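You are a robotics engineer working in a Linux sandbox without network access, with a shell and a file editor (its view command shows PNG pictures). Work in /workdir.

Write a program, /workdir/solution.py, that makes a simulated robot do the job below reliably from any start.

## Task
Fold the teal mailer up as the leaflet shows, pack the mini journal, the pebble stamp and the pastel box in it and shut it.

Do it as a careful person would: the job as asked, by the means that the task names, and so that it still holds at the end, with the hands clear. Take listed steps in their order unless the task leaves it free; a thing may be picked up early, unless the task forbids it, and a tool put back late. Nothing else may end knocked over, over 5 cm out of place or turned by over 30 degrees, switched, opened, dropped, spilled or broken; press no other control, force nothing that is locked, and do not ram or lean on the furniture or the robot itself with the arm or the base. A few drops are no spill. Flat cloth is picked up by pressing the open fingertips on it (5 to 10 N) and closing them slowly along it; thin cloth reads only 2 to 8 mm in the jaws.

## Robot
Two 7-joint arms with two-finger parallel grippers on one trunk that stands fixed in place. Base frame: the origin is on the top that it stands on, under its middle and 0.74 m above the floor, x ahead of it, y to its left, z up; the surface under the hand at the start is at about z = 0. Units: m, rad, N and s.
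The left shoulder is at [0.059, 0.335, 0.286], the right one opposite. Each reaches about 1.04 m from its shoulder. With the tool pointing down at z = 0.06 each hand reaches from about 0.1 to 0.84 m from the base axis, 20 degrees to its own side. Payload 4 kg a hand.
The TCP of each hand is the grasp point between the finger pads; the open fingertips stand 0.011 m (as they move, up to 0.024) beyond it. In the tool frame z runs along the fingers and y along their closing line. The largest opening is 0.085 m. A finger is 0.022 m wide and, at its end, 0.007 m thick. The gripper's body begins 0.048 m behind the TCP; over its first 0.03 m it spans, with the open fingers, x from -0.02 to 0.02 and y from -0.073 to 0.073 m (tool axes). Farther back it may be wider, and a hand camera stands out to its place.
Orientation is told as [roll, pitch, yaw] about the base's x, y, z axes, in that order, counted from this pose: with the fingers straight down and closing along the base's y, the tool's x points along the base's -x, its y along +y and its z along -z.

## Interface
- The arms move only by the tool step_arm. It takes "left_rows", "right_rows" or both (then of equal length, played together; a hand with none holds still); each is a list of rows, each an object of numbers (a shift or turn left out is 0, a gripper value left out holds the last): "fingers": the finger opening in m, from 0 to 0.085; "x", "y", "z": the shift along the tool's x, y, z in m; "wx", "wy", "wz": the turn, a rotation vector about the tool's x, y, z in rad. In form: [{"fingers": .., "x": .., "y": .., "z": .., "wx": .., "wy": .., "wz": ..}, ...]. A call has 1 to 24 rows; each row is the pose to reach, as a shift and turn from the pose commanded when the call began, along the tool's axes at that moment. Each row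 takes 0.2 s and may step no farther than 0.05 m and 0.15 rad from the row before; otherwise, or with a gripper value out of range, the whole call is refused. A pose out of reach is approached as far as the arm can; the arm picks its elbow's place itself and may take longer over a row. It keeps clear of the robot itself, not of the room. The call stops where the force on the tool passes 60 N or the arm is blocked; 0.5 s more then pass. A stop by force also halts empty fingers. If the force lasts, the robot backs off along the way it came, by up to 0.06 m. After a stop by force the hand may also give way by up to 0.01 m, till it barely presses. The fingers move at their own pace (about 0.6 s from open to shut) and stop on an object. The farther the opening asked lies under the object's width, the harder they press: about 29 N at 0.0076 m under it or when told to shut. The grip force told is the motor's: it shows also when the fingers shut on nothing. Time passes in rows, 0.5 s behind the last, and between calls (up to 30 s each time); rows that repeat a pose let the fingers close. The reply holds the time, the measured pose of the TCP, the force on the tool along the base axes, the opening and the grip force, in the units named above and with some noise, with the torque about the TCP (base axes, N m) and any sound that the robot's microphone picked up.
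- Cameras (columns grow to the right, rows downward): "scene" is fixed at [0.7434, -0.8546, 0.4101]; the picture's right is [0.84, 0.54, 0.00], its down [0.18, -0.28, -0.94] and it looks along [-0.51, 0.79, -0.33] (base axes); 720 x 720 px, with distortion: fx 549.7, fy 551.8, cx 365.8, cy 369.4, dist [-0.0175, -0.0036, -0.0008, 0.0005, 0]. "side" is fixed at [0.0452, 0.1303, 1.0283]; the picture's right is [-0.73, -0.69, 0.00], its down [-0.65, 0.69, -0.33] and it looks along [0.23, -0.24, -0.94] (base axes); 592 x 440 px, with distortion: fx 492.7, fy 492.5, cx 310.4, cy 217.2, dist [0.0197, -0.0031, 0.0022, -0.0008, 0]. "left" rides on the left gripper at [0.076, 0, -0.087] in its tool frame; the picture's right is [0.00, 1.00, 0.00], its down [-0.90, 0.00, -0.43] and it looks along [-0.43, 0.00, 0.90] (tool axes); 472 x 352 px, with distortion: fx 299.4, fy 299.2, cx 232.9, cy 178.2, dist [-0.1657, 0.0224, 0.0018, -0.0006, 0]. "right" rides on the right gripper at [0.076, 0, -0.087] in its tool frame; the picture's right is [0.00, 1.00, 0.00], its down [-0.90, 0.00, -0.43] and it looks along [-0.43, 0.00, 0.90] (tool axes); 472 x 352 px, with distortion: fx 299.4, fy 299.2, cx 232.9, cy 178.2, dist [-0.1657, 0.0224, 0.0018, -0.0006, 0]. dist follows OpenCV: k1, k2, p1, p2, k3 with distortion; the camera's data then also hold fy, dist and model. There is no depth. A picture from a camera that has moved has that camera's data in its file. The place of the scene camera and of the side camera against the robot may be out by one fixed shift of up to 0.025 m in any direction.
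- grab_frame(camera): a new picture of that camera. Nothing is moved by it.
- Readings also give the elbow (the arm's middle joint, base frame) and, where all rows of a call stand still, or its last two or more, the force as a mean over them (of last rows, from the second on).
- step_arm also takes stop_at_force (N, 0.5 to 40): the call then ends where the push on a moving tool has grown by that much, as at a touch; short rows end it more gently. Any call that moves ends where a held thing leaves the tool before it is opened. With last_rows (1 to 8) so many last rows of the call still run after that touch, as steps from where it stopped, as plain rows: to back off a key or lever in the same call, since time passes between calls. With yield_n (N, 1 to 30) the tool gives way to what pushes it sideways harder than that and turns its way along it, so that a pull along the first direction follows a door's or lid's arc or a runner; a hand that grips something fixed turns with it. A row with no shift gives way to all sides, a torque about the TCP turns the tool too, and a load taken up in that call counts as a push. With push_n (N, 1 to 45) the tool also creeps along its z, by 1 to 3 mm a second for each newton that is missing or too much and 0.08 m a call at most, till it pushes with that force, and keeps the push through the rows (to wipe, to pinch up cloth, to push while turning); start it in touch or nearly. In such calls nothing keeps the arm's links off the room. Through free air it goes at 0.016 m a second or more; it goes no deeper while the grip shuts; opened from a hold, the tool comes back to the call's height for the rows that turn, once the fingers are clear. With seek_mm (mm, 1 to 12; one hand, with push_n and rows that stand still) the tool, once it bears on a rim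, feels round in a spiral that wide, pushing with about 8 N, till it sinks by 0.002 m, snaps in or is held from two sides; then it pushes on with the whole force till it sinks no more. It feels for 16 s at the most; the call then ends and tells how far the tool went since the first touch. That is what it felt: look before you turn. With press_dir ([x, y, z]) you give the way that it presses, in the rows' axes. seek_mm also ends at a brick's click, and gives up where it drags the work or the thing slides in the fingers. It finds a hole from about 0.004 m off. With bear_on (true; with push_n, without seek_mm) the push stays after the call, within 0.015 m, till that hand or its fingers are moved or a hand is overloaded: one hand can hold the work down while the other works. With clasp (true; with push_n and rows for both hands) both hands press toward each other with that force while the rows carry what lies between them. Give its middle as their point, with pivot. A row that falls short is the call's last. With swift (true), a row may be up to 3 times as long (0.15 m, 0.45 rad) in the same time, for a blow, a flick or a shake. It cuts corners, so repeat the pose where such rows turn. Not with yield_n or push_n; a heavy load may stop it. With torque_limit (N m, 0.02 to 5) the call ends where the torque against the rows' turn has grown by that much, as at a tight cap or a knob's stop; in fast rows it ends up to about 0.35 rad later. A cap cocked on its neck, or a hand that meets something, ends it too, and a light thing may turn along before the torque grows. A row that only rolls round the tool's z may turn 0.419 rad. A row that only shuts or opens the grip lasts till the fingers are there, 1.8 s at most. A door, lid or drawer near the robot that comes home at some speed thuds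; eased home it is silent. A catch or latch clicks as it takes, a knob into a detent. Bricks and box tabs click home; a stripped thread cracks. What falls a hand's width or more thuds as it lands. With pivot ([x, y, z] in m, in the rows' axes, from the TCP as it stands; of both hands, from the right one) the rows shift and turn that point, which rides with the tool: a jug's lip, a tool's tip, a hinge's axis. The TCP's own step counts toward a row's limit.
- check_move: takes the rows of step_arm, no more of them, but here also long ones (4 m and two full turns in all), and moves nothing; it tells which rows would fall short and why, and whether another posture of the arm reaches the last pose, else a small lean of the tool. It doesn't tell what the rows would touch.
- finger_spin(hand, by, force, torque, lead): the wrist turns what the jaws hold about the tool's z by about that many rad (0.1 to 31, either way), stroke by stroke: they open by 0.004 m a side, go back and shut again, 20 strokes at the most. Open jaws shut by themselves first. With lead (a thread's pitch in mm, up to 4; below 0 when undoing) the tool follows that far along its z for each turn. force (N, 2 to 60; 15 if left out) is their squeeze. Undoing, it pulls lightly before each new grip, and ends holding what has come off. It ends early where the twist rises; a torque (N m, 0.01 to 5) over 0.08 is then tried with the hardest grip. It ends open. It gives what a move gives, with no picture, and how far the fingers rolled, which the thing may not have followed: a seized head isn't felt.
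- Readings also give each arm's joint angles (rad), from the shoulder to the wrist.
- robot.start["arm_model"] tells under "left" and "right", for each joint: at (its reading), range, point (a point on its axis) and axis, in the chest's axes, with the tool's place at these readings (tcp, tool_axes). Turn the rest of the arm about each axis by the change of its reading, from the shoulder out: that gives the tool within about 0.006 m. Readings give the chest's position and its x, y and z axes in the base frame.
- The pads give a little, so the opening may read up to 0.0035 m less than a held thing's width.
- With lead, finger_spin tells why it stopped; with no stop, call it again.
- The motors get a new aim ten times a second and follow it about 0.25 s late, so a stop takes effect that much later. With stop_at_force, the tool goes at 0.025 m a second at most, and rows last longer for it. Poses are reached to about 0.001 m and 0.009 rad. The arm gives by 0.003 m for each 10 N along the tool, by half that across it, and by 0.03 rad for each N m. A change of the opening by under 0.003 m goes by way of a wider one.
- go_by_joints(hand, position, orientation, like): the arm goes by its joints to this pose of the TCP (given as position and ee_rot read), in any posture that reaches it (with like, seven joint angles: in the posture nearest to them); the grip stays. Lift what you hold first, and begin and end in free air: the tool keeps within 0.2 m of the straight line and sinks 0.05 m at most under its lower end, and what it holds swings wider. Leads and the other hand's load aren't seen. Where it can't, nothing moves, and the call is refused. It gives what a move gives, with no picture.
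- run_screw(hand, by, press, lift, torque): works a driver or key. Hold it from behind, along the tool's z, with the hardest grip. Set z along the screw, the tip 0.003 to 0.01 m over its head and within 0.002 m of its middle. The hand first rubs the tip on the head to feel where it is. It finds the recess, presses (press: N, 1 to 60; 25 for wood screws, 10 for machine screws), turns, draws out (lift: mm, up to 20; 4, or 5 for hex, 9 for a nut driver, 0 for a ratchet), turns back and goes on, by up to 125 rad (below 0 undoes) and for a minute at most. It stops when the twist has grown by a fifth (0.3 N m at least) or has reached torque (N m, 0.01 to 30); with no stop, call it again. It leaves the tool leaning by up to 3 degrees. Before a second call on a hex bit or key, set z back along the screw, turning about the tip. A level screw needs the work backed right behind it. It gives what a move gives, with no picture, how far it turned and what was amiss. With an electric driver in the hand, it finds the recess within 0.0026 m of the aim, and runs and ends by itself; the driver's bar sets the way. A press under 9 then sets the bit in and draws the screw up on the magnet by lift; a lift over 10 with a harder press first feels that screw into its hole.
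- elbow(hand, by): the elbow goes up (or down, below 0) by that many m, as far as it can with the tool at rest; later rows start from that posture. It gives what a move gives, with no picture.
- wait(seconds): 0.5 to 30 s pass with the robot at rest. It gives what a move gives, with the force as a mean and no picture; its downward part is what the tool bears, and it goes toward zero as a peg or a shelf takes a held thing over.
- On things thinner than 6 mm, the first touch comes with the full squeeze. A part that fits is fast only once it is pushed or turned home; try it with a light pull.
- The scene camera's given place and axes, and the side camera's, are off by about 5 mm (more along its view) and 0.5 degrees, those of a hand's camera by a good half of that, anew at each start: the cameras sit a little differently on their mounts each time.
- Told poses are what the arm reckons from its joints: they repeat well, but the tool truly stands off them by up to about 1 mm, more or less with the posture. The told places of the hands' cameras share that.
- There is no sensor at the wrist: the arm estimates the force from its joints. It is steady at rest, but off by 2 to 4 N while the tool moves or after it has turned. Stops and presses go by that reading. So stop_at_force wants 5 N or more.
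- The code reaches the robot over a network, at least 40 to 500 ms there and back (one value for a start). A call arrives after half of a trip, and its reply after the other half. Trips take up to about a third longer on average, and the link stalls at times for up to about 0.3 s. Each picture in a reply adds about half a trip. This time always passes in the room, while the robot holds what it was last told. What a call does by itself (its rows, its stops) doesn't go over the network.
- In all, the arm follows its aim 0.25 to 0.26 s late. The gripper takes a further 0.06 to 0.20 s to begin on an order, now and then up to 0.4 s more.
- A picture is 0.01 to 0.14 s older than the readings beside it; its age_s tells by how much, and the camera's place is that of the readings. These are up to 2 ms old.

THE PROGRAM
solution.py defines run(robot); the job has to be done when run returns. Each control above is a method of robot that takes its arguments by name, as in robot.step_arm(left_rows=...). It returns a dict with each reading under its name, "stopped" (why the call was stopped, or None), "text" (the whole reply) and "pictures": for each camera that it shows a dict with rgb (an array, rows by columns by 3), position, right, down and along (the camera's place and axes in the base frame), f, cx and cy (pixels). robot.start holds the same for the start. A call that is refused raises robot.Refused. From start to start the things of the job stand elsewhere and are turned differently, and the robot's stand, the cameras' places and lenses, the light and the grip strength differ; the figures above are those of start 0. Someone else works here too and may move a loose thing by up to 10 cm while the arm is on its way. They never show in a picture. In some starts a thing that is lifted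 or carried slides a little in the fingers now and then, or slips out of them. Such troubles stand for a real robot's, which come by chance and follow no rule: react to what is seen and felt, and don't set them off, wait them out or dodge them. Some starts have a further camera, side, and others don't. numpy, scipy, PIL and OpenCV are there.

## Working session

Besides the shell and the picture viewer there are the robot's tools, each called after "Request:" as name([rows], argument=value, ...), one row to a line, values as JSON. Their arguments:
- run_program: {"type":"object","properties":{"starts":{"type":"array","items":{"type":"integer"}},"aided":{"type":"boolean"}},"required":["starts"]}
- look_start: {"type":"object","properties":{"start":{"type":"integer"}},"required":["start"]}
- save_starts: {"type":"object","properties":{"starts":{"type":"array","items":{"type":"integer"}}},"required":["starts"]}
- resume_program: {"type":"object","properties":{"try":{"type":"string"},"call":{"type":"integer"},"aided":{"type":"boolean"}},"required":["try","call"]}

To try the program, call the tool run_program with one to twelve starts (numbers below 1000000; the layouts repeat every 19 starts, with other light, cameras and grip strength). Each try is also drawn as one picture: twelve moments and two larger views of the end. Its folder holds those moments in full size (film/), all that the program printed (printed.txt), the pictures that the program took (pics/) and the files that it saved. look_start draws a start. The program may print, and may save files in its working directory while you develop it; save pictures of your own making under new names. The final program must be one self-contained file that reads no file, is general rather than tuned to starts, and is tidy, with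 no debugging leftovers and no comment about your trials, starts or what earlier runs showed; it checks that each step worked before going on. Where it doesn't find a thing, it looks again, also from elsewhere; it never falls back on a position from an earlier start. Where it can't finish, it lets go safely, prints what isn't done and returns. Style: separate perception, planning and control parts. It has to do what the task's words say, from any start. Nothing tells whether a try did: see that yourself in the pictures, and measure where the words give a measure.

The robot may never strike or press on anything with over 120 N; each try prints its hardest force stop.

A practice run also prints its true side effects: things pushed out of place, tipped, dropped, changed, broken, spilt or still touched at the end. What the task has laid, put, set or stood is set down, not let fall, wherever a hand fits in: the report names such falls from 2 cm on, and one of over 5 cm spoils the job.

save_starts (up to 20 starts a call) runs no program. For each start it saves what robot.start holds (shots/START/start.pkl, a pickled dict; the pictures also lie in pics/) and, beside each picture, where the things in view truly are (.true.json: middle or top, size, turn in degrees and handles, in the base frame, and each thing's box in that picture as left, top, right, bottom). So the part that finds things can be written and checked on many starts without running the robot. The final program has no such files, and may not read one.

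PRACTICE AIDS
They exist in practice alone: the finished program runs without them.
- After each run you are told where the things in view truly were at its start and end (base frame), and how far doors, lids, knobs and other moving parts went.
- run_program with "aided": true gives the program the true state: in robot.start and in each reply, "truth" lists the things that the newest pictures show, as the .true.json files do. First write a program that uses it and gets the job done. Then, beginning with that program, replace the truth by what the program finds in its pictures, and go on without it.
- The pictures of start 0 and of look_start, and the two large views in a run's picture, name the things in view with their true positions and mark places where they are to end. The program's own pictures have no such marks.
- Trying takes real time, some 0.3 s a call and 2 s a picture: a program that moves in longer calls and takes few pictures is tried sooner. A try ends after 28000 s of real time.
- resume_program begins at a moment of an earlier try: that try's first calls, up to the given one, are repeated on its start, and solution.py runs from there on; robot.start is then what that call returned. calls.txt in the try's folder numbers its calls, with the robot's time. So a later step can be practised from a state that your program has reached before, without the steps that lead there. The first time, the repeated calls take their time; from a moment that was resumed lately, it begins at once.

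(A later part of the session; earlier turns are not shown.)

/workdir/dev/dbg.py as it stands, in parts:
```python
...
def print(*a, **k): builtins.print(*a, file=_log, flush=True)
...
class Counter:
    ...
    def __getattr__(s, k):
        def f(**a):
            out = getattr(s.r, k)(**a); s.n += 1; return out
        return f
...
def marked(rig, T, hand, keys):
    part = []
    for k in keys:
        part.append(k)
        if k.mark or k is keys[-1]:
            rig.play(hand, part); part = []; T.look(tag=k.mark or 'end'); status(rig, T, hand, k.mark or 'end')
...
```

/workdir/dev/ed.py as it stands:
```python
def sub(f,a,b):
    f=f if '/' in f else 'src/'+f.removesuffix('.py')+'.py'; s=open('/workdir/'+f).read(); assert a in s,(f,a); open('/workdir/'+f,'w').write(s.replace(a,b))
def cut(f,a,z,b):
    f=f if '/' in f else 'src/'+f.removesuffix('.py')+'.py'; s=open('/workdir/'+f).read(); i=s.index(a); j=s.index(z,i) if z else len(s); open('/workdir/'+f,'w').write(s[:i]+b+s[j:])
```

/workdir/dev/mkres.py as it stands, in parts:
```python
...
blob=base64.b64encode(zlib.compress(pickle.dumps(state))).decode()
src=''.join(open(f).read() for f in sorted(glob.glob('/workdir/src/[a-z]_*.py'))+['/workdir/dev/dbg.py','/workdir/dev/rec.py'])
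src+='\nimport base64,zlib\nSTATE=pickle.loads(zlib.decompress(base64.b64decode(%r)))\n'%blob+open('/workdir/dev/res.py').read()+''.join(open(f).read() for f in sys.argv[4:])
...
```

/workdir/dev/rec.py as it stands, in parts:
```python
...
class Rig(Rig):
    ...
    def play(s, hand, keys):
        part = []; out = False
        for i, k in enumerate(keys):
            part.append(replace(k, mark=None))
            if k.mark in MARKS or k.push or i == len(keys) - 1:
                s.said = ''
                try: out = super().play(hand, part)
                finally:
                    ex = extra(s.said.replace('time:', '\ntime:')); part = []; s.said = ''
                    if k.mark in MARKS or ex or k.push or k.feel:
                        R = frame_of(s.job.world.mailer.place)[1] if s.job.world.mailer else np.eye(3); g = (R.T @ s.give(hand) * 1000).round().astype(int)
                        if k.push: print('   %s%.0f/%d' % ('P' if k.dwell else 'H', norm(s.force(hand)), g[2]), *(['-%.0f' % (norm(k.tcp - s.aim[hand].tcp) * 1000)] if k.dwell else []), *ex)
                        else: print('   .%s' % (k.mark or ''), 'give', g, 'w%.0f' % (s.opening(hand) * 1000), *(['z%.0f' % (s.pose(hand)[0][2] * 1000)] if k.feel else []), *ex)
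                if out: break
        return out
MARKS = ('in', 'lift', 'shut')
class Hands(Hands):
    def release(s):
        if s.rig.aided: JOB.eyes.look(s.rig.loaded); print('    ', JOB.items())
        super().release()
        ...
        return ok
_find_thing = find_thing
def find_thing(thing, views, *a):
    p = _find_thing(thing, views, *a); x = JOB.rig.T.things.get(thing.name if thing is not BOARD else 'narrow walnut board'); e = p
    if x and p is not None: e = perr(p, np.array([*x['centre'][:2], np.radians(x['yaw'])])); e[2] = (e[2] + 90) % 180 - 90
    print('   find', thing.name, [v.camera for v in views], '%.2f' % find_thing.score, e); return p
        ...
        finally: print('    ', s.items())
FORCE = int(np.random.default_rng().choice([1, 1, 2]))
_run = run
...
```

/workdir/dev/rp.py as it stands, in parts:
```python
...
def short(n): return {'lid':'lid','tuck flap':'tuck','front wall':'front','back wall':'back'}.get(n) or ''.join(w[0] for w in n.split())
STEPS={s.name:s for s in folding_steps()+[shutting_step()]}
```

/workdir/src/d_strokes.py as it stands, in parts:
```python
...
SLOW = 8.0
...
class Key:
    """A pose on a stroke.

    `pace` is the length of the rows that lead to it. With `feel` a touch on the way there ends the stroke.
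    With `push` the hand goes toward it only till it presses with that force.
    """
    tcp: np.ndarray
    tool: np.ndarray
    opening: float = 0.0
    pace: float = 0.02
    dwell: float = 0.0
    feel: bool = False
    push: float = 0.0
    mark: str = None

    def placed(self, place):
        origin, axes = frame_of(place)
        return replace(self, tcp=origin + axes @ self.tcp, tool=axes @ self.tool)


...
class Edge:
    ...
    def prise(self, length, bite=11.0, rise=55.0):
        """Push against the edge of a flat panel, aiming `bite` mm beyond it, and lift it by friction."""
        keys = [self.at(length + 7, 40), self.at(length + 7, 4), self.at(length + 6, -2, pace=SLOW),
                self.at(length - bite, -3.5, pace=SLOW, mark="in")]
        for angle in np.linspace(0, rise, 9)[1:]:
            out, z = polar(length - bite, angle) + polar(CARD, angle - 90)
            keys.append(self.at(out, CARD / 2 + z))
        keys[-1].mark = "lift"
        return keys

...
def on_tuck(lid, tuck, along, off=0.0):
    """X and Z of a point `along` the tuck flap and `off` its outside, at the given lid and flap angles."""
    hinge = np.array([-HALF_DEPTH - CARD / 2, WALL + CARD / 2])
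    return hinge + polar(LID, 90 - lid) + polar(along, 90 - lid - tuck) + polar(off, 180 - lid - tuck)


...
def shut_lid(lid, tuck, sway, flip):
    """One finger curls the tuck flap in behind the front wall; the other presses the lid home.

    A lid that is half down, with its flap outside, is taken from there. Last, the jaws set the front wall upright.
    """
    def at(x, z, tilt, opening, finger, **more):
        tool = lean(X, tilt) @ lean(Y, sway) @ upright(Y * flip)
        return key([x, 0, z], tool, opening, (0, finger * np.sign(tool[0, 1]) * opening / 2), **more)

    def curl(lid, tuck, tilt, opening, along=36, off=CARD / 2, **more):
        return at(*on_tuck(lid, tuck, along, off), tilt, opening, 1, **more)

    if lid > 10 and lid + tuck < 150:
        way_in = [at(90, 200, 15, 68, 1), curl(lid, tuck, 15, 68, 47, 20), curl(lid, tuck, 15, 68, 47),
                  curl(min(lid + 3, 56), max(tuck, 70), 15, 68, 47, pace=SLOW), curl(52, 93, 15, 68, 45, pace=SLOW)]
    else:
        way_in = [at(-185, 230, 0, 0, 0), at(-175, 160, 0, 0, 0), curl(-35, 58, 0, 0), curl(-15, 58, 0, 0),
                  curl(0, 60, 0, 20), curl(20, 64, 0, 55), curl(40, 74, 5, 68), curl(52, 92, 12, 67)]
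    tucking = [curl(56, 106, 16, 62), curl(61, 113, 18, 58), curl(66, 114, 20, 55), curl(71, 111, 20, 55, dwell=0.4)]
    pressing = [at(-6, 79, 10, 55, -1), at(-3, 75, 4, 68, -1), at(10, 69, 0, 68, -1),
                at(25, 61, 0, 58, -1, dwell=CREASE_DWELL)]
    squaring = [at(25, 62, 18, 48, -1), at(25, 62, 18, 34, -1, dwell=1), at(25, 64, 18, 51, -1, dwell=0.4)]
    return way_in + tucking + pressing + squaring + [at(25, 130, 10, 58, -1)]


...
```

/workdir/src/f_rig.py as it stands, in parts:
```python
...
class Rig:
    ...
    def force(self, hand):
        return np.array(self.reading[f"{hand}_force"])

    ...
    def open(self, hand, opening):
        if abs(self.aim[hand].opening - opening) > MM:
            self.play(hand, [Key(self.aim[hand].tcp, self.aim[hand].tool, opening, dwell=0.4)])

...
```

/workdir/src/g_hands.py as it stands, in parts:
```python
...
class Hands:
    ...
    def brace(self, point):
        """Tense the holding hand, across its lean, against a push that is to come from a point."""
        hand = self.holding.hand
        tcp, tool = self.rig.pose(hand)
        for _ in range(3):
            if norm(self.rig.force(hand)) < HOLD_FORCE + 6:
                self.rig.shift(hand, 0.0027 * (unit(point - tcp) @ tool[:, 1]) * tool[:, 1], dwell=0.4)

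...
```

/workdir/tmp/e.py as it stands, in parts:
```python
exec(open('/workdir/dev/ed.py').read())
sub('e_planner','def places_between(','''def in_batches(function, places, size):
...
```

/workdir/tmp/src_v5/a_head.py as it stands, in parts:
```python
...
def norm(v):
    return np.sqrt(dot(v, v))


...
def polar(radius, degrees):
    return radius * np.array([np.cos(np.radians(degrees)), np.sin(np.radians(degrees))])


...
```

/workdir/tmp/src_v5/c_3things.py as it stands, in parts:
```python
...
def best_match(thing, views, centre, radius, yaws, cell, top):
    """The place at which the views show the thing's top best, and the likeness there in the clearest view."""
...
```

```bash
cd /workdir; cp -r src tmp/src_marks; sed -i "s/shutting_step()/shutting_step({'lid':-35,'tuck flap':57})/" dev/rp.py; python3 - <<'E'
import re,glob
exec(''.join(open(f).read() for f in sorted(glob.glob('src/[a-z]_*.py'))))
def show(keys):
    for lid,tuck,tilt,o,al in keys:
        P=on_tuck(lid,tuck,al,1.5); R=P+polar(o,180-tilt); d=R-[-58,64.5]; L=90-np.degrees(np.arctan2(d[1],d[0])-np.arcsin(1.5/norm(d)))
        E=on_tuck(L,0,0); v=P-E; t=90-L-np.degrees(np.arctan2(v[1],v[0])-np.arcsin(1.5/norm(v)))
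        print(P.round(1),R.round(1),'lagging lid %.1f tuck %.1f along %.1f tip'%(L,t,norm(v)),on_tuck(L,t,56).round(1),'nominal tip',on_tuck(lid,tuck,56).round(1))
show([(52,88,12,68,36),(57,100,16,65,36),(61,109,18,60,36),(66,109,20,58,36),(71,107,20,58,36)]);print()
show([(52,93,15,68,45),(52,92,12,67,36),(56,106,16,62,36),(61,113,18,58,36),(66,114,20,55,36),(71,111,20,55,36)])
E
cat src/c_1views.py src/c_2mailer.py src/c_3things.py src/c_4room.py; sed -n 93,216p src/b_models.py
```

```text
[ 53.  105.6] [-13.5 119.7] lagging lid 40.0 tuck 98.4 along 59.0 tip [ 49.9 106.8] nominal tip [64.7 89.3]
[49.7 91.9] [-12.8 109.8] lagging lid 46.3 tuck 105.1 along 56.2 tip [48.3 91.3] nominal tip [56.1 72.9]
[45.9 82.6] [-11.1 101.2] lagging lid 53.4 tuck 110.1 along 50.0 tip [46.2 76.4] nominal tip [47.9 62.7]
[47.1 73.5] [-7.4 93.3] lagging lid 61.8 tuck 109.4 along 43.7 tip [47.5 61.1] nominal tip [47.4 53.5]
[48.8 64.4] [-5.7 84.2] lagging lid 70.9 tuck 107.0 along 36.3 tip [48.  44.6] nominal tip [48.  44.3]

[55.7 96.2] [-10.  113.8] lagging lid 45.5 tuck 98.2 along 57.5 tip [53.6 96.5] nominal tip [60.8 86.4]
[ 51.1 104. ] [-14.5 117.9] lagging lid 40.4 tuck 100.6 along 58.2 tip [ 48.5 104.7] nominal tip [61.6 86.9]
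[45.7 92.2] [-13.9 109.3] lagging lid 45.9 tuck 108.8 along 54.7 tip [45.  90.4] nominal tip [50.5 72.8]
[43.5 82.2] [-11.7 100.1] lagging lid 53.9 tuck 112.9 along 48.8 tip [43.7 74.8] nominal tip [44.1 62.1]
[44.  73.2] [-7.7 92.1] lagging lid 62.8 tuck 113.5 along 41.8 tip [43.4 58.9] nominal tip [42.5 53.2]
[46.2 64.3] [-5.4 83.1] lagging lid 72.1 tuck 111.1 along 34.1 tip [43.5 42.5] nominal tip [44.1 44.3]
# ======================================================================
# Perception: pictures
# ======================================================================

HAND_CAMERA = np.array([0.076, 0.0, -0.087])
HAND_CAMERA_PITCH = 25.5


def sample(image, pixels):
    """Values of an image at an array of places; zero outside of it."""
    flat = np.float32(pixels).reshape(len(pixels), -1, 2)
    return cv2.remap(image, flat, None, cv2.INTER_LINEAR).reshape(pixels.shape[:-1] + image.shape[2:])


class View:
    """A picture, its camera, and what its pixels show.

    `mount` is the shift and turn by which the camera truly sits off its told place; all views
    of one camera share it. `card` is 1 on the mailer, -1 beside it and 0 where that cannot be told.
    """

    def __init__(self, camera, picture, mount, robot_shape):
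        self.camera, self.mount = camera, mount
        self.position = np.array(picture["position"], float)
        self.axes = np.array([picture["right"], picture["down"], picture["along"]], float)
        self.focal = np.array([picture["f"], picture.get("fy", picture["f"])])
        self.centre = np.array([picture["cx"], picture["cy"]])
        self.distortion = np.array(picture.get("dist", np.zeros(5)), float)
        self.rgb = np.float32(picture["rgb"])
        red, green, blue = cv2.split(cv2.GaussianBlur(self.rgb, (0, 0), 0.8) + 6)
        redness, yellowness = np.log(red / green), np.log(green / blue)
        self.tealness = green - red
        teal = (redness < -0.22) & (np.abs(yellowness) < 0.3)
        self.wood = (yellowness > 0.27) & (redness > -0.02) & (green > 60)
        hidden = self.covered_by(robot_shape) & ~self.wood & ~teal
        self.open = np.float32(~hidden)
        murky = (green < np.where(redness < -0.05, 90, 55)) & (redness < 0.2)
        self.card = np.float32(teal) - ~(teal | hidden | murky)

    def overlook(self, ball):
        """Take what shows within a ball (x, y, z, radius) for something in front of the card."""
        self.card[self.covered_by(ball[None]) & (self.card < 0)] = 0

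    def in_camera(self, points):
        told = (points - self.position) @ self.axes.T
        return told + self.mount[:3] + np.cross(self.mount[3:], told)

    def project(self, points):
        local = self.in_camera(points)
        x, y = np.moveaxis(local[..., :2] / np.maximum(local[..., 2:], 0.01), -1, 0)
        k1, k2, p1, p2, k3 = self.distortion
        square = np.minimum(x * x + y * y, 1.6)
        gain = 1 + square * (k1 + square * (k2 + square * k3)) + np.clip(2 * (p1 * y + p2 * x), -0.02, 0.02)
        return np.stack([x * gain + p2 * square, y * gain + p1 * square], axis=-1) * self.focal + self.centre

    def scale(self, points):
        """Pixels per metre at points."""
        return self.focal[0] / np.maximum(self.in_camera(points)[..., 2], 0.05)

    def colours_at(self, points, unseen):
        """The colours that points show; `unseen` where the robot hides them or they are out of the picture."""
        pixels = self.project(points)
        return np.where(sample(self.open, pixels)[..., None] > 0.99, sample(self.rgb, pixels), np.float32(unseen))

    def covered_by(self, balls):
        height, width = self.rgb.shape[:2]
        grid = np.dstack(np.meshgrid(np.arange(1.5, width, 4), np.arange(1.5, height, 4)))
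        ideal = cv2.undistortPoints(((grid - self.centre) / self.focal).reshape(-1, 1, 2), np.eye(3), self.distortion)
        rays = unit(np.c_[ideal[:, 0], np.ones(len(ideal))])
        centres = self.in_camera(balls[:, :3])
        apart = norm(centres) > balls[:, 3] + 0.02
        covered = rays @ centres[apart].T > np.sqrt(dot(centres, centres)[apart] - balls[apart, 3] ** 2)
        return cv2.resize(np.uint8(covered.any(1)).reshape(grid.shape[:2]), (width, height)) > 0

    def silhouette(self, polygons):
        mask = np.zeros(self.card.shape, np.float32)
        for pixels in polygons:
            cv2.fillPoly(mask, [np.int32(pixels * 16)], 1, shift=4)
        return mask

    def card_edge(self, pixels, outward, reach):
        """How far (px) outward of each pixel the nearest edge of the card shows; NaN if none within reach."""
        steps = np.arange(-60.0, 61.0)
        lines = pixels[:, None] + steps[:, None] * outward[:, None]
        card, tealness = sample(self.card, lines), sample(self.tealness, lines)
        inside = card > 0.5
        ends = inside & np.roll(inside, 2, 1) & ~np.roll(inside, -1, 1) & (np.roll(card, -4, 1) < -0.5)
        distance = np.where(ends & (np.abs(steps) < np.minimum(reach, 55)[:, None]), np.abs(steps), np.inf)
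        nearest = distance.argmin(1)
        across = np.take_along_axis(tealness, np.clip(nearest[:, None] + np.arange(-3, 5), 0, len(steps) - 1), 1)
        high, low = across[:, :3].max(1, keepdims=True), across[:, -2:].min(1, keepdims=True) / 2
        share = np.clip((across - low) / np.maximum(high - low, 1) * 2 - 0.5, 0, 1)
        share[:, :2] = 1
        return np.where(np.isfinite(distance.min(1)), steps[nearest] - 3.5 + share.sum(1), np.nan)


# ======================================================================
# Perception: where the mailer lies and how far it is folded
# ======================================================================

RIMS = {name: along_outline(panel_corners(name), 0.007) for name in PANELS}
RIM_SPLITS = np.cumsum([len(points) for points, _ in RIMS.values()])[:-1]
STOWAGE = np.array(list(itertools.product((-50, 45), (-82, 82), (3, 24)))) * MM
PLACE_DOUBT = np.array([0.02, 0.02, 0.1])
HAND_MOUNT_DOUBT = np.repeat([0.004, 0.006], 3)
FIXED_MOUNT_DOUBT = np.repeat([0.015, 0.009], 3)


def card_rims(place, folds):
    """Points round all panels, with the directions of their edges and the panels' normals."""
    origin, turn = frame_of(place)
    rims = []
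    for name, (axes, shift) in panel_frames(folds).items():
        points, directions = RIMS[name]
        rims.append([points @ axes.T + shift, directions @ axes.T, np.tile(axes[:, 2], (len(points), 1))])
    points, directions, normals = np.concatenate(rims, axis=1) @ turn.T
    return points + origin, directions, normals


def outline_misfit(view, rims, reach):
    """Compares the model's outline with a view.

    Gives the rim points whose edge shows, how far (m) it shows off them, and in which direction.
    """
    points, directions, normals = rims
    facing = np.sign(dot(view.position - points, normals))[:, None]
    faces = points + facing * normals * CARD / 2 * MM
    pixels, scale = view.project(faces), view.scale(faces)
    outward = facing * unit(view.project(faces + MM * directions) - pixels)[:, ::-1] * [-1, 1]
    covered = view.silhouette(np.split(pixels, RIM_SPLITS))
    probes = np.stack([np.full_like(scale, 2.0), 2.5 + 0.004 * scale], axis=1)
    outer = (sample(1 - covered, pixels[:, None] + probes[..., None] * outward[:, None]) > 0.5).all(1)
    offsets = view.card_edge(pixels, outward, reach * scale + 2)
    seen = np.flatnonzero(outer & np.isfinite(offsets))
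    slope = dot(view.project(faces[seen, None] + MM * np.eye(3)) - pixels[seen, None], outward[seen, None]) / MM
    return seen, offsets[seen] / norm(slope), unit(slope)


def best_of_search(score, centre, spread, count, rounds=5):
    """The values near a centre with the highest score, by ever narrower random sampling."""
    chance = np.random.default_rng(0)
    tried = np.vstack([centre, centre + chance.uniform(-1, 1, (count, len(centre))) * spread])
    spread = 2.0 * np.array(spread) / count ** (1 / len(centre))
    for _ in range(rounds):
        best = tried[np.argsort(-score(tried), kind="stable")[:30]]
        tried = np.vstack([best, np.repeat(best, 30, axis=0) + chance.normal(0, spread, (900, len(centre)))])
        spread = spread * 0.6
    return tried[score(tried).argmax()]


@dataclass
class Mailer:
    """A belief about the mailer. `doubt` (m) is how far its corners may be off."""
    place: np.ndarray
    folds: dict
    doubt: float = 1.0

    def points(self):
        return to_world(self.place, card_points(self.folds))

    def middle(self):
        return self.points().mean(0)

    def relative(self, place):
        """A place as counted in the mailer frame."""
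        return (place - self.place) @ frame_of(self.place)[1]

    def coverage(self, views):
        """Areas (m^2, summed over the views) within its outline that show card and that show something else."""
        points, areas = card_rims(self.place, self.folds)[0], np.zeros(2)
        for view in views:
            within = view.card * view.silhouette(np.split(view.project(points), RIM_SPLITS))
            teal = (within > 0).sum()
            cv2.fillConvexPoly(within, cv2.convexHull(np.int32(view.project(to_world(self.place, STOWAGE)))), 0)
            areas += np.array([teal, (within < 0).sum()]) / np.median(view.scale(points)) ** 2
        return areas

    def agreement(self, views):
        return self.coverage(views) @ [1, -1]

    def shows_in(self, views):
        card, something_else = self.coverage(views)
        return self.doubt < 0.0015 and something_else < 0.12 * card

    def searched(self, views, spread):
        """The same shape at the place nearby where most of it falls on teal."""
        cloud = card_points(self.folds)[::3]

        def score(places):
            points = to_world(places, cloud)
            return sum(sample(view.card, view.project(points)).sum(1) for view in views)

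        return replace(self, place=best_of_search(score, self.place, spread, 12000))

    def with_best_angle(self, views, crease):
        """The same mailer with one crease at the angle that the views agree with best."""
        rivals = [replace(self, folds=self.folds | {crease: angle}) for angle in range(-50, 101, 10)]
        rivals = [rival for rival in rivals if card_points(rival.folds)[:, 2].min() > -0.006]
        return max(rivals + [self], key=lambda rival: rival.agreement(views)
                   - 1e-5 * abs(rival.folds.get(crease, 0) - self.folds.get(crease, 0)))

    def fitted(self, views, expected, mounts=None):
        """The place and folds, near the expected folds, whose outline fits the views best.

        The camera mounts that are given are adjusted along with them.
        """
        mounts = mounts or {}
        count = 3 + len(CREASES)
        values = np.concatenate([self.place, [self.folds.get(name, 0) for name in CREASES], *mounts.values()])
        prior = np.r_[self.place, [expected.get(name, 0) for name in CREASES], np.zeros(6 * len(mounts))]
        doubts = np.concatenate([PLACE_DOUBT, [crease_doubt(name, expected) for name in CREASES]]
                                + [HAND_MOUNT_DOUBT if name in HANDS else FIXED_MOUNT_DOUBT for name in mounts])

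        def rims_at(values):
            return card_rims(values[:3], dict(zip(CREASES, values[3:])))

        for reach in (0.03, 0.025, 0.02, 0.015, 0.012, 0.009, 0.007, 0.005, 0.004, 0.004):
            rims = rims_at(values)
            motion = np.array([rims_at(values[:count] + step)[0] - rims[0] for step in 1e-4 * np.eye(count)]) / 1e-4
            normal, pull = np.diag(doubts ** -2.0), (prior - values) / doubts ** 2
            for view in views:
                seen, offsets, directions = outline_misfit(view, rims, reach)
                slopes = np.zeros((len(seen), len(values)))
                slopes[:, :count] = dot(motion[:, seen], directions).T
                if view.camera in mounts:
                    first, local = count + 6 * list(mounts).index(view.camera), directions @ view.axes.T
                    slopes[:, first:first + 6] = np.c_[local, np.cross(view.in_camera(rims[0][seen]), local)]
                noise = 0.002 ** 2 + view.scale(rims[0][seen]) ** -2.0
                weights = 1 / (noise * (1 + (2 * offsets / reach) ** 2) ** 2)
                normal += slopes.T * weights @ slopes
                pull += slopes.T * weights @ offsets
            values = values + np.linalg.solve(normal, pull)
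            for mount, found in zip(mounts.values(), values[count:].reshape(-1, 6)):
                mount[:] = found
        doubt = np.sqrt(np.diag(np.linalg.inv(normal))[:3] @ [1, 1, 0.12 ** 2])
        return Mailer(values[:3], dict(zip(CREASES, values[3:])), doubt)


def crease_doubt(name, expected):
    """By how many degrees a crease may stand off its expected angle. Locked side walls stiffen the tray."""
    locked = [side for side in SIDES.values() if expected.get(f"{side} inner wall") == 90]
    if name not in expected:
        return 3.0 if PANELS[name].parent in expected else 0.3
    if "wall" in name and (name.split()[0] in locked or len(locked) == 2):
        return 1.5
    return 10.0


# ======================================================================
# Perception: the things to pack and the board under them
# ======================================================================

PINE, WALNUT, TEAL = (215, 170, 115), (95, 68, 58), (55, 115, 115)
COLOUR_AXES = np.float32([[0.3, 0.3, 0.3], [0.7, -0.7, 0], [0.4, 0.4, -0.8]])


@dataclass(frozen=True)
class Thing:
    """A block (mm) and the print on its top: a ground colour and patches (x, y, width, length, colour)."""
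    name: str
    width: float
    length: float
    height: float
    colour: tuple
    patches: tuple = ()

    def corners(self):
        return np.array([(-1, -1, 0), (1, -1, 0), (1, 1, 0), (-1, 1, 0)]) * [self.width, self.length, 0] * MM / 2

    def drawing(self, cell, ground):
        """Its top as it looks on a ground, in cells of the given size (mm)."""
        x, y = (np.arange(-(count := round(0.62 * size / cell)), count + 1) * cell for size in (self.width, self.length))
        image = np.float32(ground)
        for at_x, at_y, width, length, colour in ((0, 0, self.width, self.length, self.colour), *self.patches):
            cover = np.outer(np.clip((length / 2 - np.abs(y - at_y)) / cell + 0.5, 0, 1),
< truncated lines 288-299 >
... 70)))),
    Thing("pebble stamp", 36, 56, 19, (235, 220, 185),
          ((0, 0, 28, 49, (175, 172, 172)), (-11, 20, 7, 7, (70, 85, 135)), (11, 13, 5, 21, (90, 100, 140)),
           (11, -15, 4, 9, (90, 100, 140)))),
)


def likeness(image, drawing):
    """Correlation of a drawing with each part of an image. A chequered channel keeps plain parts from matching."""
    def features(rgb, chequer):
        plain = cv2.GaussianBlur(rgb @ COLOUR_AXES.T, (0, 0), 0.8)
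        return np.dstack([plain, np.float32(np.indices(rgb.shape[:2]).sum(0) % 2 * chequer)])

    return cv2.matchTemplate(features(image, 30), features(drawing, 0), cv2.TM_CCOEFF_NORMED)


def best_match(thing, views, centre, radius, yaws, cell, top):
    """The place at which the views show the thing's top best, and the likeness there in the clearest view."""
    drawings = [thing.drawing(cell, ground) for ground in (PINE, WALNUT, TEAL) if ground != thing.colour]
    rim = np.array(drawings[0].shape[:2]) // 2
    count = int(radius / MM / cell)
    rows, columns = (np.arange(-count - extra, count + extra + 1) * cell * MM for extra in rim)
    cells = np.stack(np.broadcast_arrays(columns, rows[:, None], top), axis=-1)
    found = []
    for yaw in yaws:
        points = to_world([*centre[:2], yaw], cells)
        images = [view.colours_at(points, PINE) for view in views]
        for drawing in drawings:
            scores = np.array([likeness(image, drawing) for image in images]).clip(0)
            total = (scores ** 4).sum(0)
            row, column = np.unravel_index(total.argmax(), total.shape)
            place = np.append(points[row + rim[0], column + rim[1], :2], yaw)
            found.append((total.max(), place, scores[:, row, column].max()))
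    return max(found, key=lambda match: match[0])[1:]


def find_thing(thing, views, centre, radius, level_at):
    """The place of a thing within a radius of a centre; None if it doesn't show there.

    `level_at` gives the height of what lies under a place.
    """
    coarse = (radius, np.arange(0, 360, 15), thing.width / 12)
    fine = (thing.width / 5 * MM, np.arange(-9, 10, 1.5), thing.width / 36)
    place = np.append(centre[:2], 0.0)
    for reach, turns, cell in (coarse, fine):
        top = level_at(place) + thing.height * MM
        place, score = best_match(thing, views, place, reach, place[2] + np.radians(turns), cell, top)
    find_thing.score = score
    return place if score > (0.3 if thing is BOARD else 0.65) else None


def find_board(views, centre, radius):
    """The place of the board that the things lie on; None if it doesn't show."""
    places = []
    for thing in CONTENTS:
        place = find_thing(thing, views, *((places[0], 0.25) if places else (centre, radius)), lambda _: BOARD.height * MM)
        places += [] if place is None else [place]
    if not places:
        return None
    return find_thing(BOARD, views, np.mean(places, axis=0), 0.14 - 0.035 * len(places), lambda _: 0.0)


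# ======================================================================
# Perception: the table, and what stands on it and behind it
# ======================================================================

CELL = 0.01
MAP_CORNER = np.array([-0.7, -1.2, 0.0])
MAP_CELLS = MAP_CORNER + CELL * np.moveaxis(np.indices((200, 240, 1))[..., 0], 0, -1)
LEAFLET_HEIGHT = 0.29
LEAFLET_SLOPE = 2.2
BOARD_HEIGHT = 0.026
WALL_ALLOWANCE = 0.03


def within(place, points, thing, margin=0.0):
    """Whether points lie over a thing at a place."""
    origin, axes = frame_of(place)
    return np.all(np.abs((points - origin) @ axes)[..., :2] < thing.corners()[2, :2] + margin, axis=-1)


class Room:
    """A map of the table. Where no view shows its wood, something stands; behind its far edge is a wall."""

    def __init__(self, views, mailer, board):
        self.board = board
        colours = np.array([view.colours_at(MAP_CELLS, np.nan) for view in views])
        seen = np.isfinite(colours[..., 0]).any(0)
        wood = np.any([sample(np.float32(view.wood), view.project(MAP_CELLS)) > 0.9 for view in views], axis=0)
        blank = cKDTree(mailer.points()).query(MAP_CELLS, distance_upper_bound=0.04)[0] < 0.04
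        near = norm(MAP_CELLS - mailer.middle()) < 0.85

        standing = np.vstack([mailer.points(), np.zeros(3)] + ([] if board is None else [to_world(board, BOARD.corners())]))
        self.axes, self.front = self.front_edge(colours, near, mailer)
        spots, cells = standing @ self.axes, MAP_CELLS @ self.axes
        self.low, self.high = spots.min(0) - 0.04, spots.max(0) + 0.04
        beside = (cells[..., 1] > self.low[1] + 0.05) & (cells[..., 1] < self.high[1] - 0.05)
        plain_wood = ndimage.binary_opening(wood & beside & near, np.ones((7, 7)))
        self.wall = min(np.append(cells[plain_wood, 0], self.low[0]))
        self.low[0], self.high[0] = self.wall + 0.05, min(self.front - 0.025, self.high[0] + 0.06)

        bare = wood | blank | (cells[..., 0] > self.front - 0.05) | self.over_board(MAP_CELLS, 0.03)
        taken = ndimage.binary_opening(seen & ~bare, iterations=3) & (cells[..., 0] > self.wall + 0.02)
        taken = ndimage.binary_dilation(taken & beside, iterations=30, mask=taken)
        taken = ndimage.binary_dilation(taken, iterations=8, mask=ndimage.binary_opening(~bare))
        self.heights = self.leaning_heights(taken)
        solid = np.arange(60) * CELL < self.heights[..., None]
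        solid[0, 0, 0] = True
        self.distances = np.float32(ndimage.distance_transform_edt(~solid) - ndimage.distance_transform_edt(solid)) * CELL

    @staticmethod
    def front_edge(colours, near, mailer):
        """The table's axes, and how far along the first one its edge in front of the mailer lies."""
        yellow = np.where(colours[..., 0] > colours[..., 1], colours[..., 1] - colours[..., 2], np.nan)
        slopes = np.clip(np.gradient(np.where(yellow > 12, yellow, np.nan), axis=(1, 2)), -12, 12)
        slope = np.nansum(slopes, axis=1) / np.sqrt(np.isfinite(slopes).sum(1) + 0.5)
        edges = []
        for turn in np.radians(np.arange(-45, 46)):
            axes = frame_of(mailer.place + [0, 0, turn])[1]
            first = (to_world(mailer.place, panel_corners("floor")) @ axes[:, 0]).max()
            drops, at = np.histogram(MAP_CELLS[near] @ axes[:, 0], 25, (first, first + 25 * CELL),
                                     weights=-axes[:2, 0] @ slope[:, near])
            drops = drops[1:] + drops[:-1]
            edges.append((drops.max(), axes, at[drops.argmax() + 1]))
        return max(edges, key=lambda edge: edge[0])[1:]

    def leaning_heights(self, taken):
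        """Heights over the taken cells: the leaflet faces the table's front and leans back."""
        depth = np.zeros(taken.shape)
        for cells, bearing in itertools.product(range(1, 14), (-25, 0, 25)):
            ahead = ndimage.shift(taken, -cells * (self.axes @ heading(bearing))[:2], order=0)
            depth[ahead] = cells * CELL
        return taken * np.minimum(LEAFLET_HEIGHT, 0.02 + LEAFLET_SLOPE * depth)

    def over_board(self, points, margin=0.0):
        return self.board is not None and within(self.board, points, BOARD, margin)

    def level_at(self, place):
        return BOARD.height * MM * self.over_board(place * [1, 1, 0])

    def support(self, points):
        """How far points lie within the part of the table that is sure to bear them."""
        spots = points @ self.axes
        return np.minimum(spots - self.low, self.high - spots)[..., :2].min(-1)

    def to_edge(self, places):
        return self.front - places[:, :2] @ self.axes[:2, 0]

    def clearance(self, points):
        cell = np.clip(np.rint((points - MAP_CORNER) / CELL), 0, np.array(self.distances.shape) - 1).astype(int)
        to_wall = points @ (self.axes[:, 0] - WALL_ALLOWANCE * Z) - self.wall
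        gaps = np.minimum(self.distances[cell[..., 0], cell[..., 1], cell[..., 2]], to_wall)
        if self.board is not None:
            origin, axes = frame_of(self.board)
            beyond = np.abs((points - origin) @ axes) - BOARD.corners()[2] - BOARD_HEIGHT * Z
            gaps = np.minimum(gaps, norm(np.maximum(beyond, 0)) + np.minimum(beyond.max(-1), 0))
        return gaps



FINGER_HALF_WIDTH = 11.0
FINGER_THICKNESS = 7.0
WIDE_OPEN = 85.0
TOOL_AT_REST = np.diag([-1.0, 1.0, -1.0])
HAND_BALLS = np.array([
    (0, 0, 0.008, 0.016), (0, 0, -0.02, 0.024), (0, 0.043, -0.058, 0.024), (0, -0.043, -0.058, 0.024),
    (0.078, 0, -0.1, 0.026), (0.055, 0.025, -0.16, 0.025), (0.055, -0.025, -0.16, 0.025),
    (-0.005, 0, -0.105, 0.047), (0, 0, -0.17, 0.044), (0, 0, -0.24, 0.048)])
FINGER_BALLS = [(0.003, 0.012, 0.019), (0.008, -0.01, 0.021), (0.015, -0.035, 0.025)]
ARM_RADII = np.r_[HAND_BALLS[:, 3], [0.055, 0.048, 0.048, 0.065], [0.055] * 3]
STAND = [((0, 0, 0), (0, 0, 0.05), 0.048), ((-0.07, 0, 0.085), (0.04, 0, 0.085), 0.04),
         ((0, 0, 0.08), (-0.2, 0, 0.9), 0.03)]
BASE_RADIUS = 0.05


def fingertip_lead(opening):
    """How far (mm) the fingertips stand beyond the TCP at an opening (mm)."""
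    return np.sqrt(57.5 ** 2 - (opening / 2 - 5.7) ** 2) - 33.0


class Arm:
    """Kinematics of one arm."""

    def __init__(self, model, chest):
        self.reference = np.array(model["at"])
        self.low, self.high = np.array(model["range"]).T
        self.points = np.array(model["point"]) + chest
        self.axes = unit(np.array(model["axis"]))
        self.tcp = np.array(model["tcp"]) + chest
        self.tool = Rotation.from_matrix(np.array(model["tool_axes"]).T).as_matrix()
        tcp, _, points, axes = self.forward(np.zeros(7))
        self.signs = np.sign(axes[:, 1] + axes[:, 2])
        self.shoulder = np.append(points[0, :2], points[1, 2])
        self.upper, self.fore, self.hand = np.diff(np.append(points[[1, 3, 5], 2], tcp[2]))

    def forward(self, joints):
        """TCP, tool axes, and a point on and the direction of each joint's axis, for arrays of postures."""
        shift = np.zeros(joints.shape[:-1] + (3,))
        axes, points, directions = rotation(shift), [], []
        for point, axis, angle in zip(self.points, self.axes, (joints - self.reference).T):
            turn = rotation(np.multiply.outer(angle, axis))
            points.append(axes @ point + shift)
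            directions.append(axes @ axis)
            axes = axes @ turn
            shift = points[-1] - axes @ point
        return axes @ self.tcp + shift, axes @ self.tool, np.array(points), np.array(directions)

    def track(self, joints, tcp, tool):
        """The joint angles nearest to the given ones that reach a pose; None if there are none."""
        joints = np.array(joints, float)
        for _ in range(15):
            at, axes, points, directions = self.forward(joints)
            error = np.r_[tcp - at, axes @ turn_between(axes, tool)]
            if norm(error) < 2e-4:
                return joints if np.all((joints > self.low) & (joints < self.high)) else None
            jacobian = np.vstack([np.cross(directions, at - points).T, directions.T])
            change = jacobian.T @ np.linalg.solve(jacobian @ jacobian.T + 1e-5 * np.eye(6), error)
            joints += change * min(1.0, 0.3 / np.abs(change).max())
        return None

    def postures(self, tcp, tool, swivel):
        """Closed-form postures for arrays of poses, the elbow swung out of the vertical by `swivel`.

        Gives the joint angles, the balls that wrap the arm and the room (m) left to the arm's limits.
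        """
        wrist = tcp - self.hand * tool[..., 2]
        span = norm(wrist - self.shoulder)
        ahead = (wrist - self.shoulder) / span[..., None]
        up = unit(Z - ahead * ahead[..., 2:])
        bulge = np.cos(swivel)[..., None] * up + np.sin(swivel)[..., None] * np.cross(ahead, up)
        length = np.clip(span, 0.2, self.upper + self.fore - 1e-3)[..., None]
        foot = (self.upper ** 2 - self.fore ** 2 + length ** 2) / (2 * length)
        elbow = self.shoulder + foot * ahead + np.sqrt(self.upper ** 2 - foot ** 2) * bulge
        upper, fore = (elbow - self.shoulder) / self.upper, unit(wrist - elbow)
        elbow_axis = np.cross(bulge, ahead)
        shoulder_axis = unit(np.cross(Z, upper))
        wrist_axis = unit(np.cross(fore, tool[..., 2]))
        joints = self.signs * np.stack([
            angle_about(Y, shoulder_axis, Z), angle_about(Z, upper, shoulder_axis),
            angle_about(shoulder_axis, elbow_axis, upper), angle_about(upper, fore, elbow_axis),
            angle_about(elbow_axis, wrist_axis, fore), angle_about(fore, tool[..., 2], wrist_axis),
            angle_about(wrist_axis, -tool[..., 1], tool[..., 2])], axis=-1)
        slack = np.minimum(self.high - joints, joints - self.low)
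        slack[..., 3] = np.abs(joints[..., 5]) - 0.1
        room = np.minimum(0.15 * (slack.min(-1) - 0.08), np.minimum(span - 0.25, 0.728 - span))
        return joints, self.wrap_in_balls(tcp, tool, wrist, elbow), room

    def balls(self, joints):
        tcp, tool, points, _ = self.forward(joints)
        return self.wrap_in_balls(tcp, tool, points[5], points[3])

    def outward_shape(self, joints, opening):
        """Balls (x, y, z, radius) that cover all that a camera sees of the arm and the stand."""
        tcp, tool = self.forward(joints)[:2]
        shape = [np.c_[self.balls(joints), ARM_RADII + 0.008][2:]]
        for side, (out, z, radius) in itertools.product((1, -1), FINGER_BALLS):
            shape.append(np.append(tcp + tool @ [0, side * (opening / 2 + out), z], radius))
        for start, end, radius in STAND + [(self.shoulder * [1, 1, 0], self.shoulder, BASE_RADIUS + 0.01)]:
            shape += [np.append(at, radius + 0.012) for at in np.linspace(start, end, 16)]
        return np.vstack(shape)

    def wrap_in_balls(self, tcp, tool, wrist, elbow):
        balls = np.empty(elbow.shape[:-1] + (len(ARM_RADII), 3), np.float32)
        balls[..., :len(HAND_BALLS), :] = tcp[..., None, :] + HAND_BALLS[:, :3] @ np.swapaxes(tool, -1, -2)
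        links = [wrist + (elbow - wrist) * t for t in (0, 0.3, 0.62, 1)]
        links += [elbow + (self.shoulder - elbow) * t for t in (0.25, 0.5, 0.75)]
        for i, point in enumerate(links, len(HAND_BALLS)):
            balls[..., i, :] = point
        return balls


def gap_between_arms(one, another):
    """Least gap between each of the ball sets (..., a, balls, 3) and each of (..., b, balls, 3)."""
    count = len(ARM_RADII)
    p = one.reshape(one.shape[:-3] + (-1, 3))
    q = another.reshape(another.shape[:-3] + (-1, 3))
    squares = dot(p, p)[..., None] + dot(q, q)[..., None, :] - 2 * p @ np.swapaxes(q, -1, -2)
    distances = np.sqrt(np.abs(squares)).reshape(one.shape[:-2] + (count, -1, count))
    near_tool = 0.012 * (np.arange(count) < len(HAND_BALLS) - 1)
    radii = (ARM_RADII - near_tool).astype(np.float32)
    return ((distances - radii[:, None, None]).min(-3) - radii).min(-1)
```

```bash
cd /workdir; python3 - <<'E'
import re,glob
exec(open('dev/ed.py').read())
sub('d_strokes','curl(52, 93, 15, 68, 45, pace=SLOW)','curl(52, 93, 12, 66, 45, pace=SLOW)')
sub('d_strokes','curl(52, 92, 12, 67)]','curl(52, 92, 7, 63)]')
sub('d_strokes','curl(56, 106, 16, 62), curl(61, 113, 18, 58)','curl(56, 106, 12, 60), curl(61, 113, 17, 58)')
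sub('d_strokes','        keys[-1].mark = "lift"\n','')
sub('d_strokes','    mark: str = None\n','')
sub('c_3things','    find_thing.score = score\n','')
s=open('src/d_strokes.py').read(); s=re.sub(r', mark=("[a-z]*"|None)','',s); open('src/d_strokes.py','w').write(s)
for f in sorted(glob.glob('src/[a-z]_*.py')):
    s=open(f).read().strip('\n')+'\n'+('' if 'i_job' in f else '\n\n'); open(f,'w').write(s)
sub('dev/rec.py','part.append(replace(k, mark=None))','part.append(k)')
sub('dev/rec.py','k.mark in MARKS or ','')
sub('dev/rec.py',"'   .%s' % (k.mark or '')","'   .'")
sub('dev/rec.py',"MARKS = ('in', 'lift', 'shut')\nclass Hands(Hands):\n","class Hands(Hands):\n    def brace(s, p): super().brace(p); print('   B%.0f' % norm(s.rig.force(s.holding.hand)))\n")
sub('dev/rec.py',"_find_thing = find_thing\n","_find_thing, _best_match = find_thing, best_match\ndef best_match(*a):\n    out = _best_match(*a); find_thing.score = out[1]; return out\n")
sub('dev/rec.py',"FORCE = int(np.random.default_rng().choice([1, 1, 2]))","FORCE = 0")
sub('dev/dbg.py',"            out = getattr(s.r, k)(**a); s.n += 1; return out","            try: out = getattr(s.r, k)(**a)\n            except s.Refused as e: print('   REFUSED', k, str(e)[:160]); raise\n            s.n += 1; return out")
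E
grep -n "mark\b" src/*.py; awk 'length>120{print FILENAME":"FNR": "$0}' src/[a-z]_*.py
```

```text
src/c_3things.py:24:         x, y = (np.arange(-(count := round(0.62 * size / cell)), count + 1) * cell for size in (self.width, self.length))
src/c_3things.py:93:         place = find_thing(thing, views, *((places[0], 0.25) if places else (centre, radius)), lambda _: BOARD.height * MM)
src/c_4room.py:31:         standing = np.vstack([mailer.points(), np.zeros(3)] + ([] if board is None else [to_world(board, BOARD.corners())]))
src/c_4room.py:47:         self.distances = np.float32(ndimage.distance_transform_edt(~solid) - ndimage.distance_transform_edt(solid)) * CELL
src/d_strokes.py:257:             edge.at(-17, 70, pace=SLOW), edge.at(-27, 58, pace=4), edge.at(-28, 42, push=34, dwell=CREASE_DWELL), edge.at(-20, 75, pace=SLOW),
src/d_strokes.py:302:                at(*on_tuck(-38, 58, 30), 20, 0), at(*on_tuck(-38, 58, 30), 20, 50, dwell=0.4), at(*on_tuck(-38, 58, 80), 20, 50)])
src/d_strokes.py:416:             gripping(thing, tilt, 16, spot, pace=5, feel=True), gripping(thing, tilt, CARD - 6, spot, pace=2, feel=True)]
src/d_strokes.py:449:     return Step(f"push the {thing.name} aside", side_wall_holds() if held else None, [push_aside(thing, place, side)], {})
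src/e_planner.py:138:         margin, numbers, joints, balls = np.take_along_axis(margin, best, 1), pick[1], joints[pick][:, :, 0], balls[pick]
src/e_planner.py:221:         return np.where(margin > WORKABLE, served + ease, UNFIT + 100 * margin) + 50 * np.minimum(places[:, 0] - 0.06, 0)
src/e_planner.py:306:             rim = to_world(places, along_outline(thing.corners(), 0.015)[0]) + (heights(places)[:, None, None] + 0.01) * Z
src/e_planner.py:316:                 return [gripping(thing, tilt, foot / MM, pace=20).placed(at) for at, foot in zip(places, heights(places))]
src/e_planner.py:328:         tcp = point + (distance / np.sqrt(np.cos(np.radians(slants))))[:, None] * (tools @ backward) - tools @ HAND_CAMERA
src/g_hands.py:55:                 self.rig.shift(self.rig.loaded, (0.02 - self.rig.pose(self.rig.loaded)[0][2]) * Z, pace=0.004, feel=True)
src/i_job.py:98:             self.hands.park(other(worker.hand), self.planner.rehearse(replace(worker, keys=self.placed(worker.keys)))[1])
```

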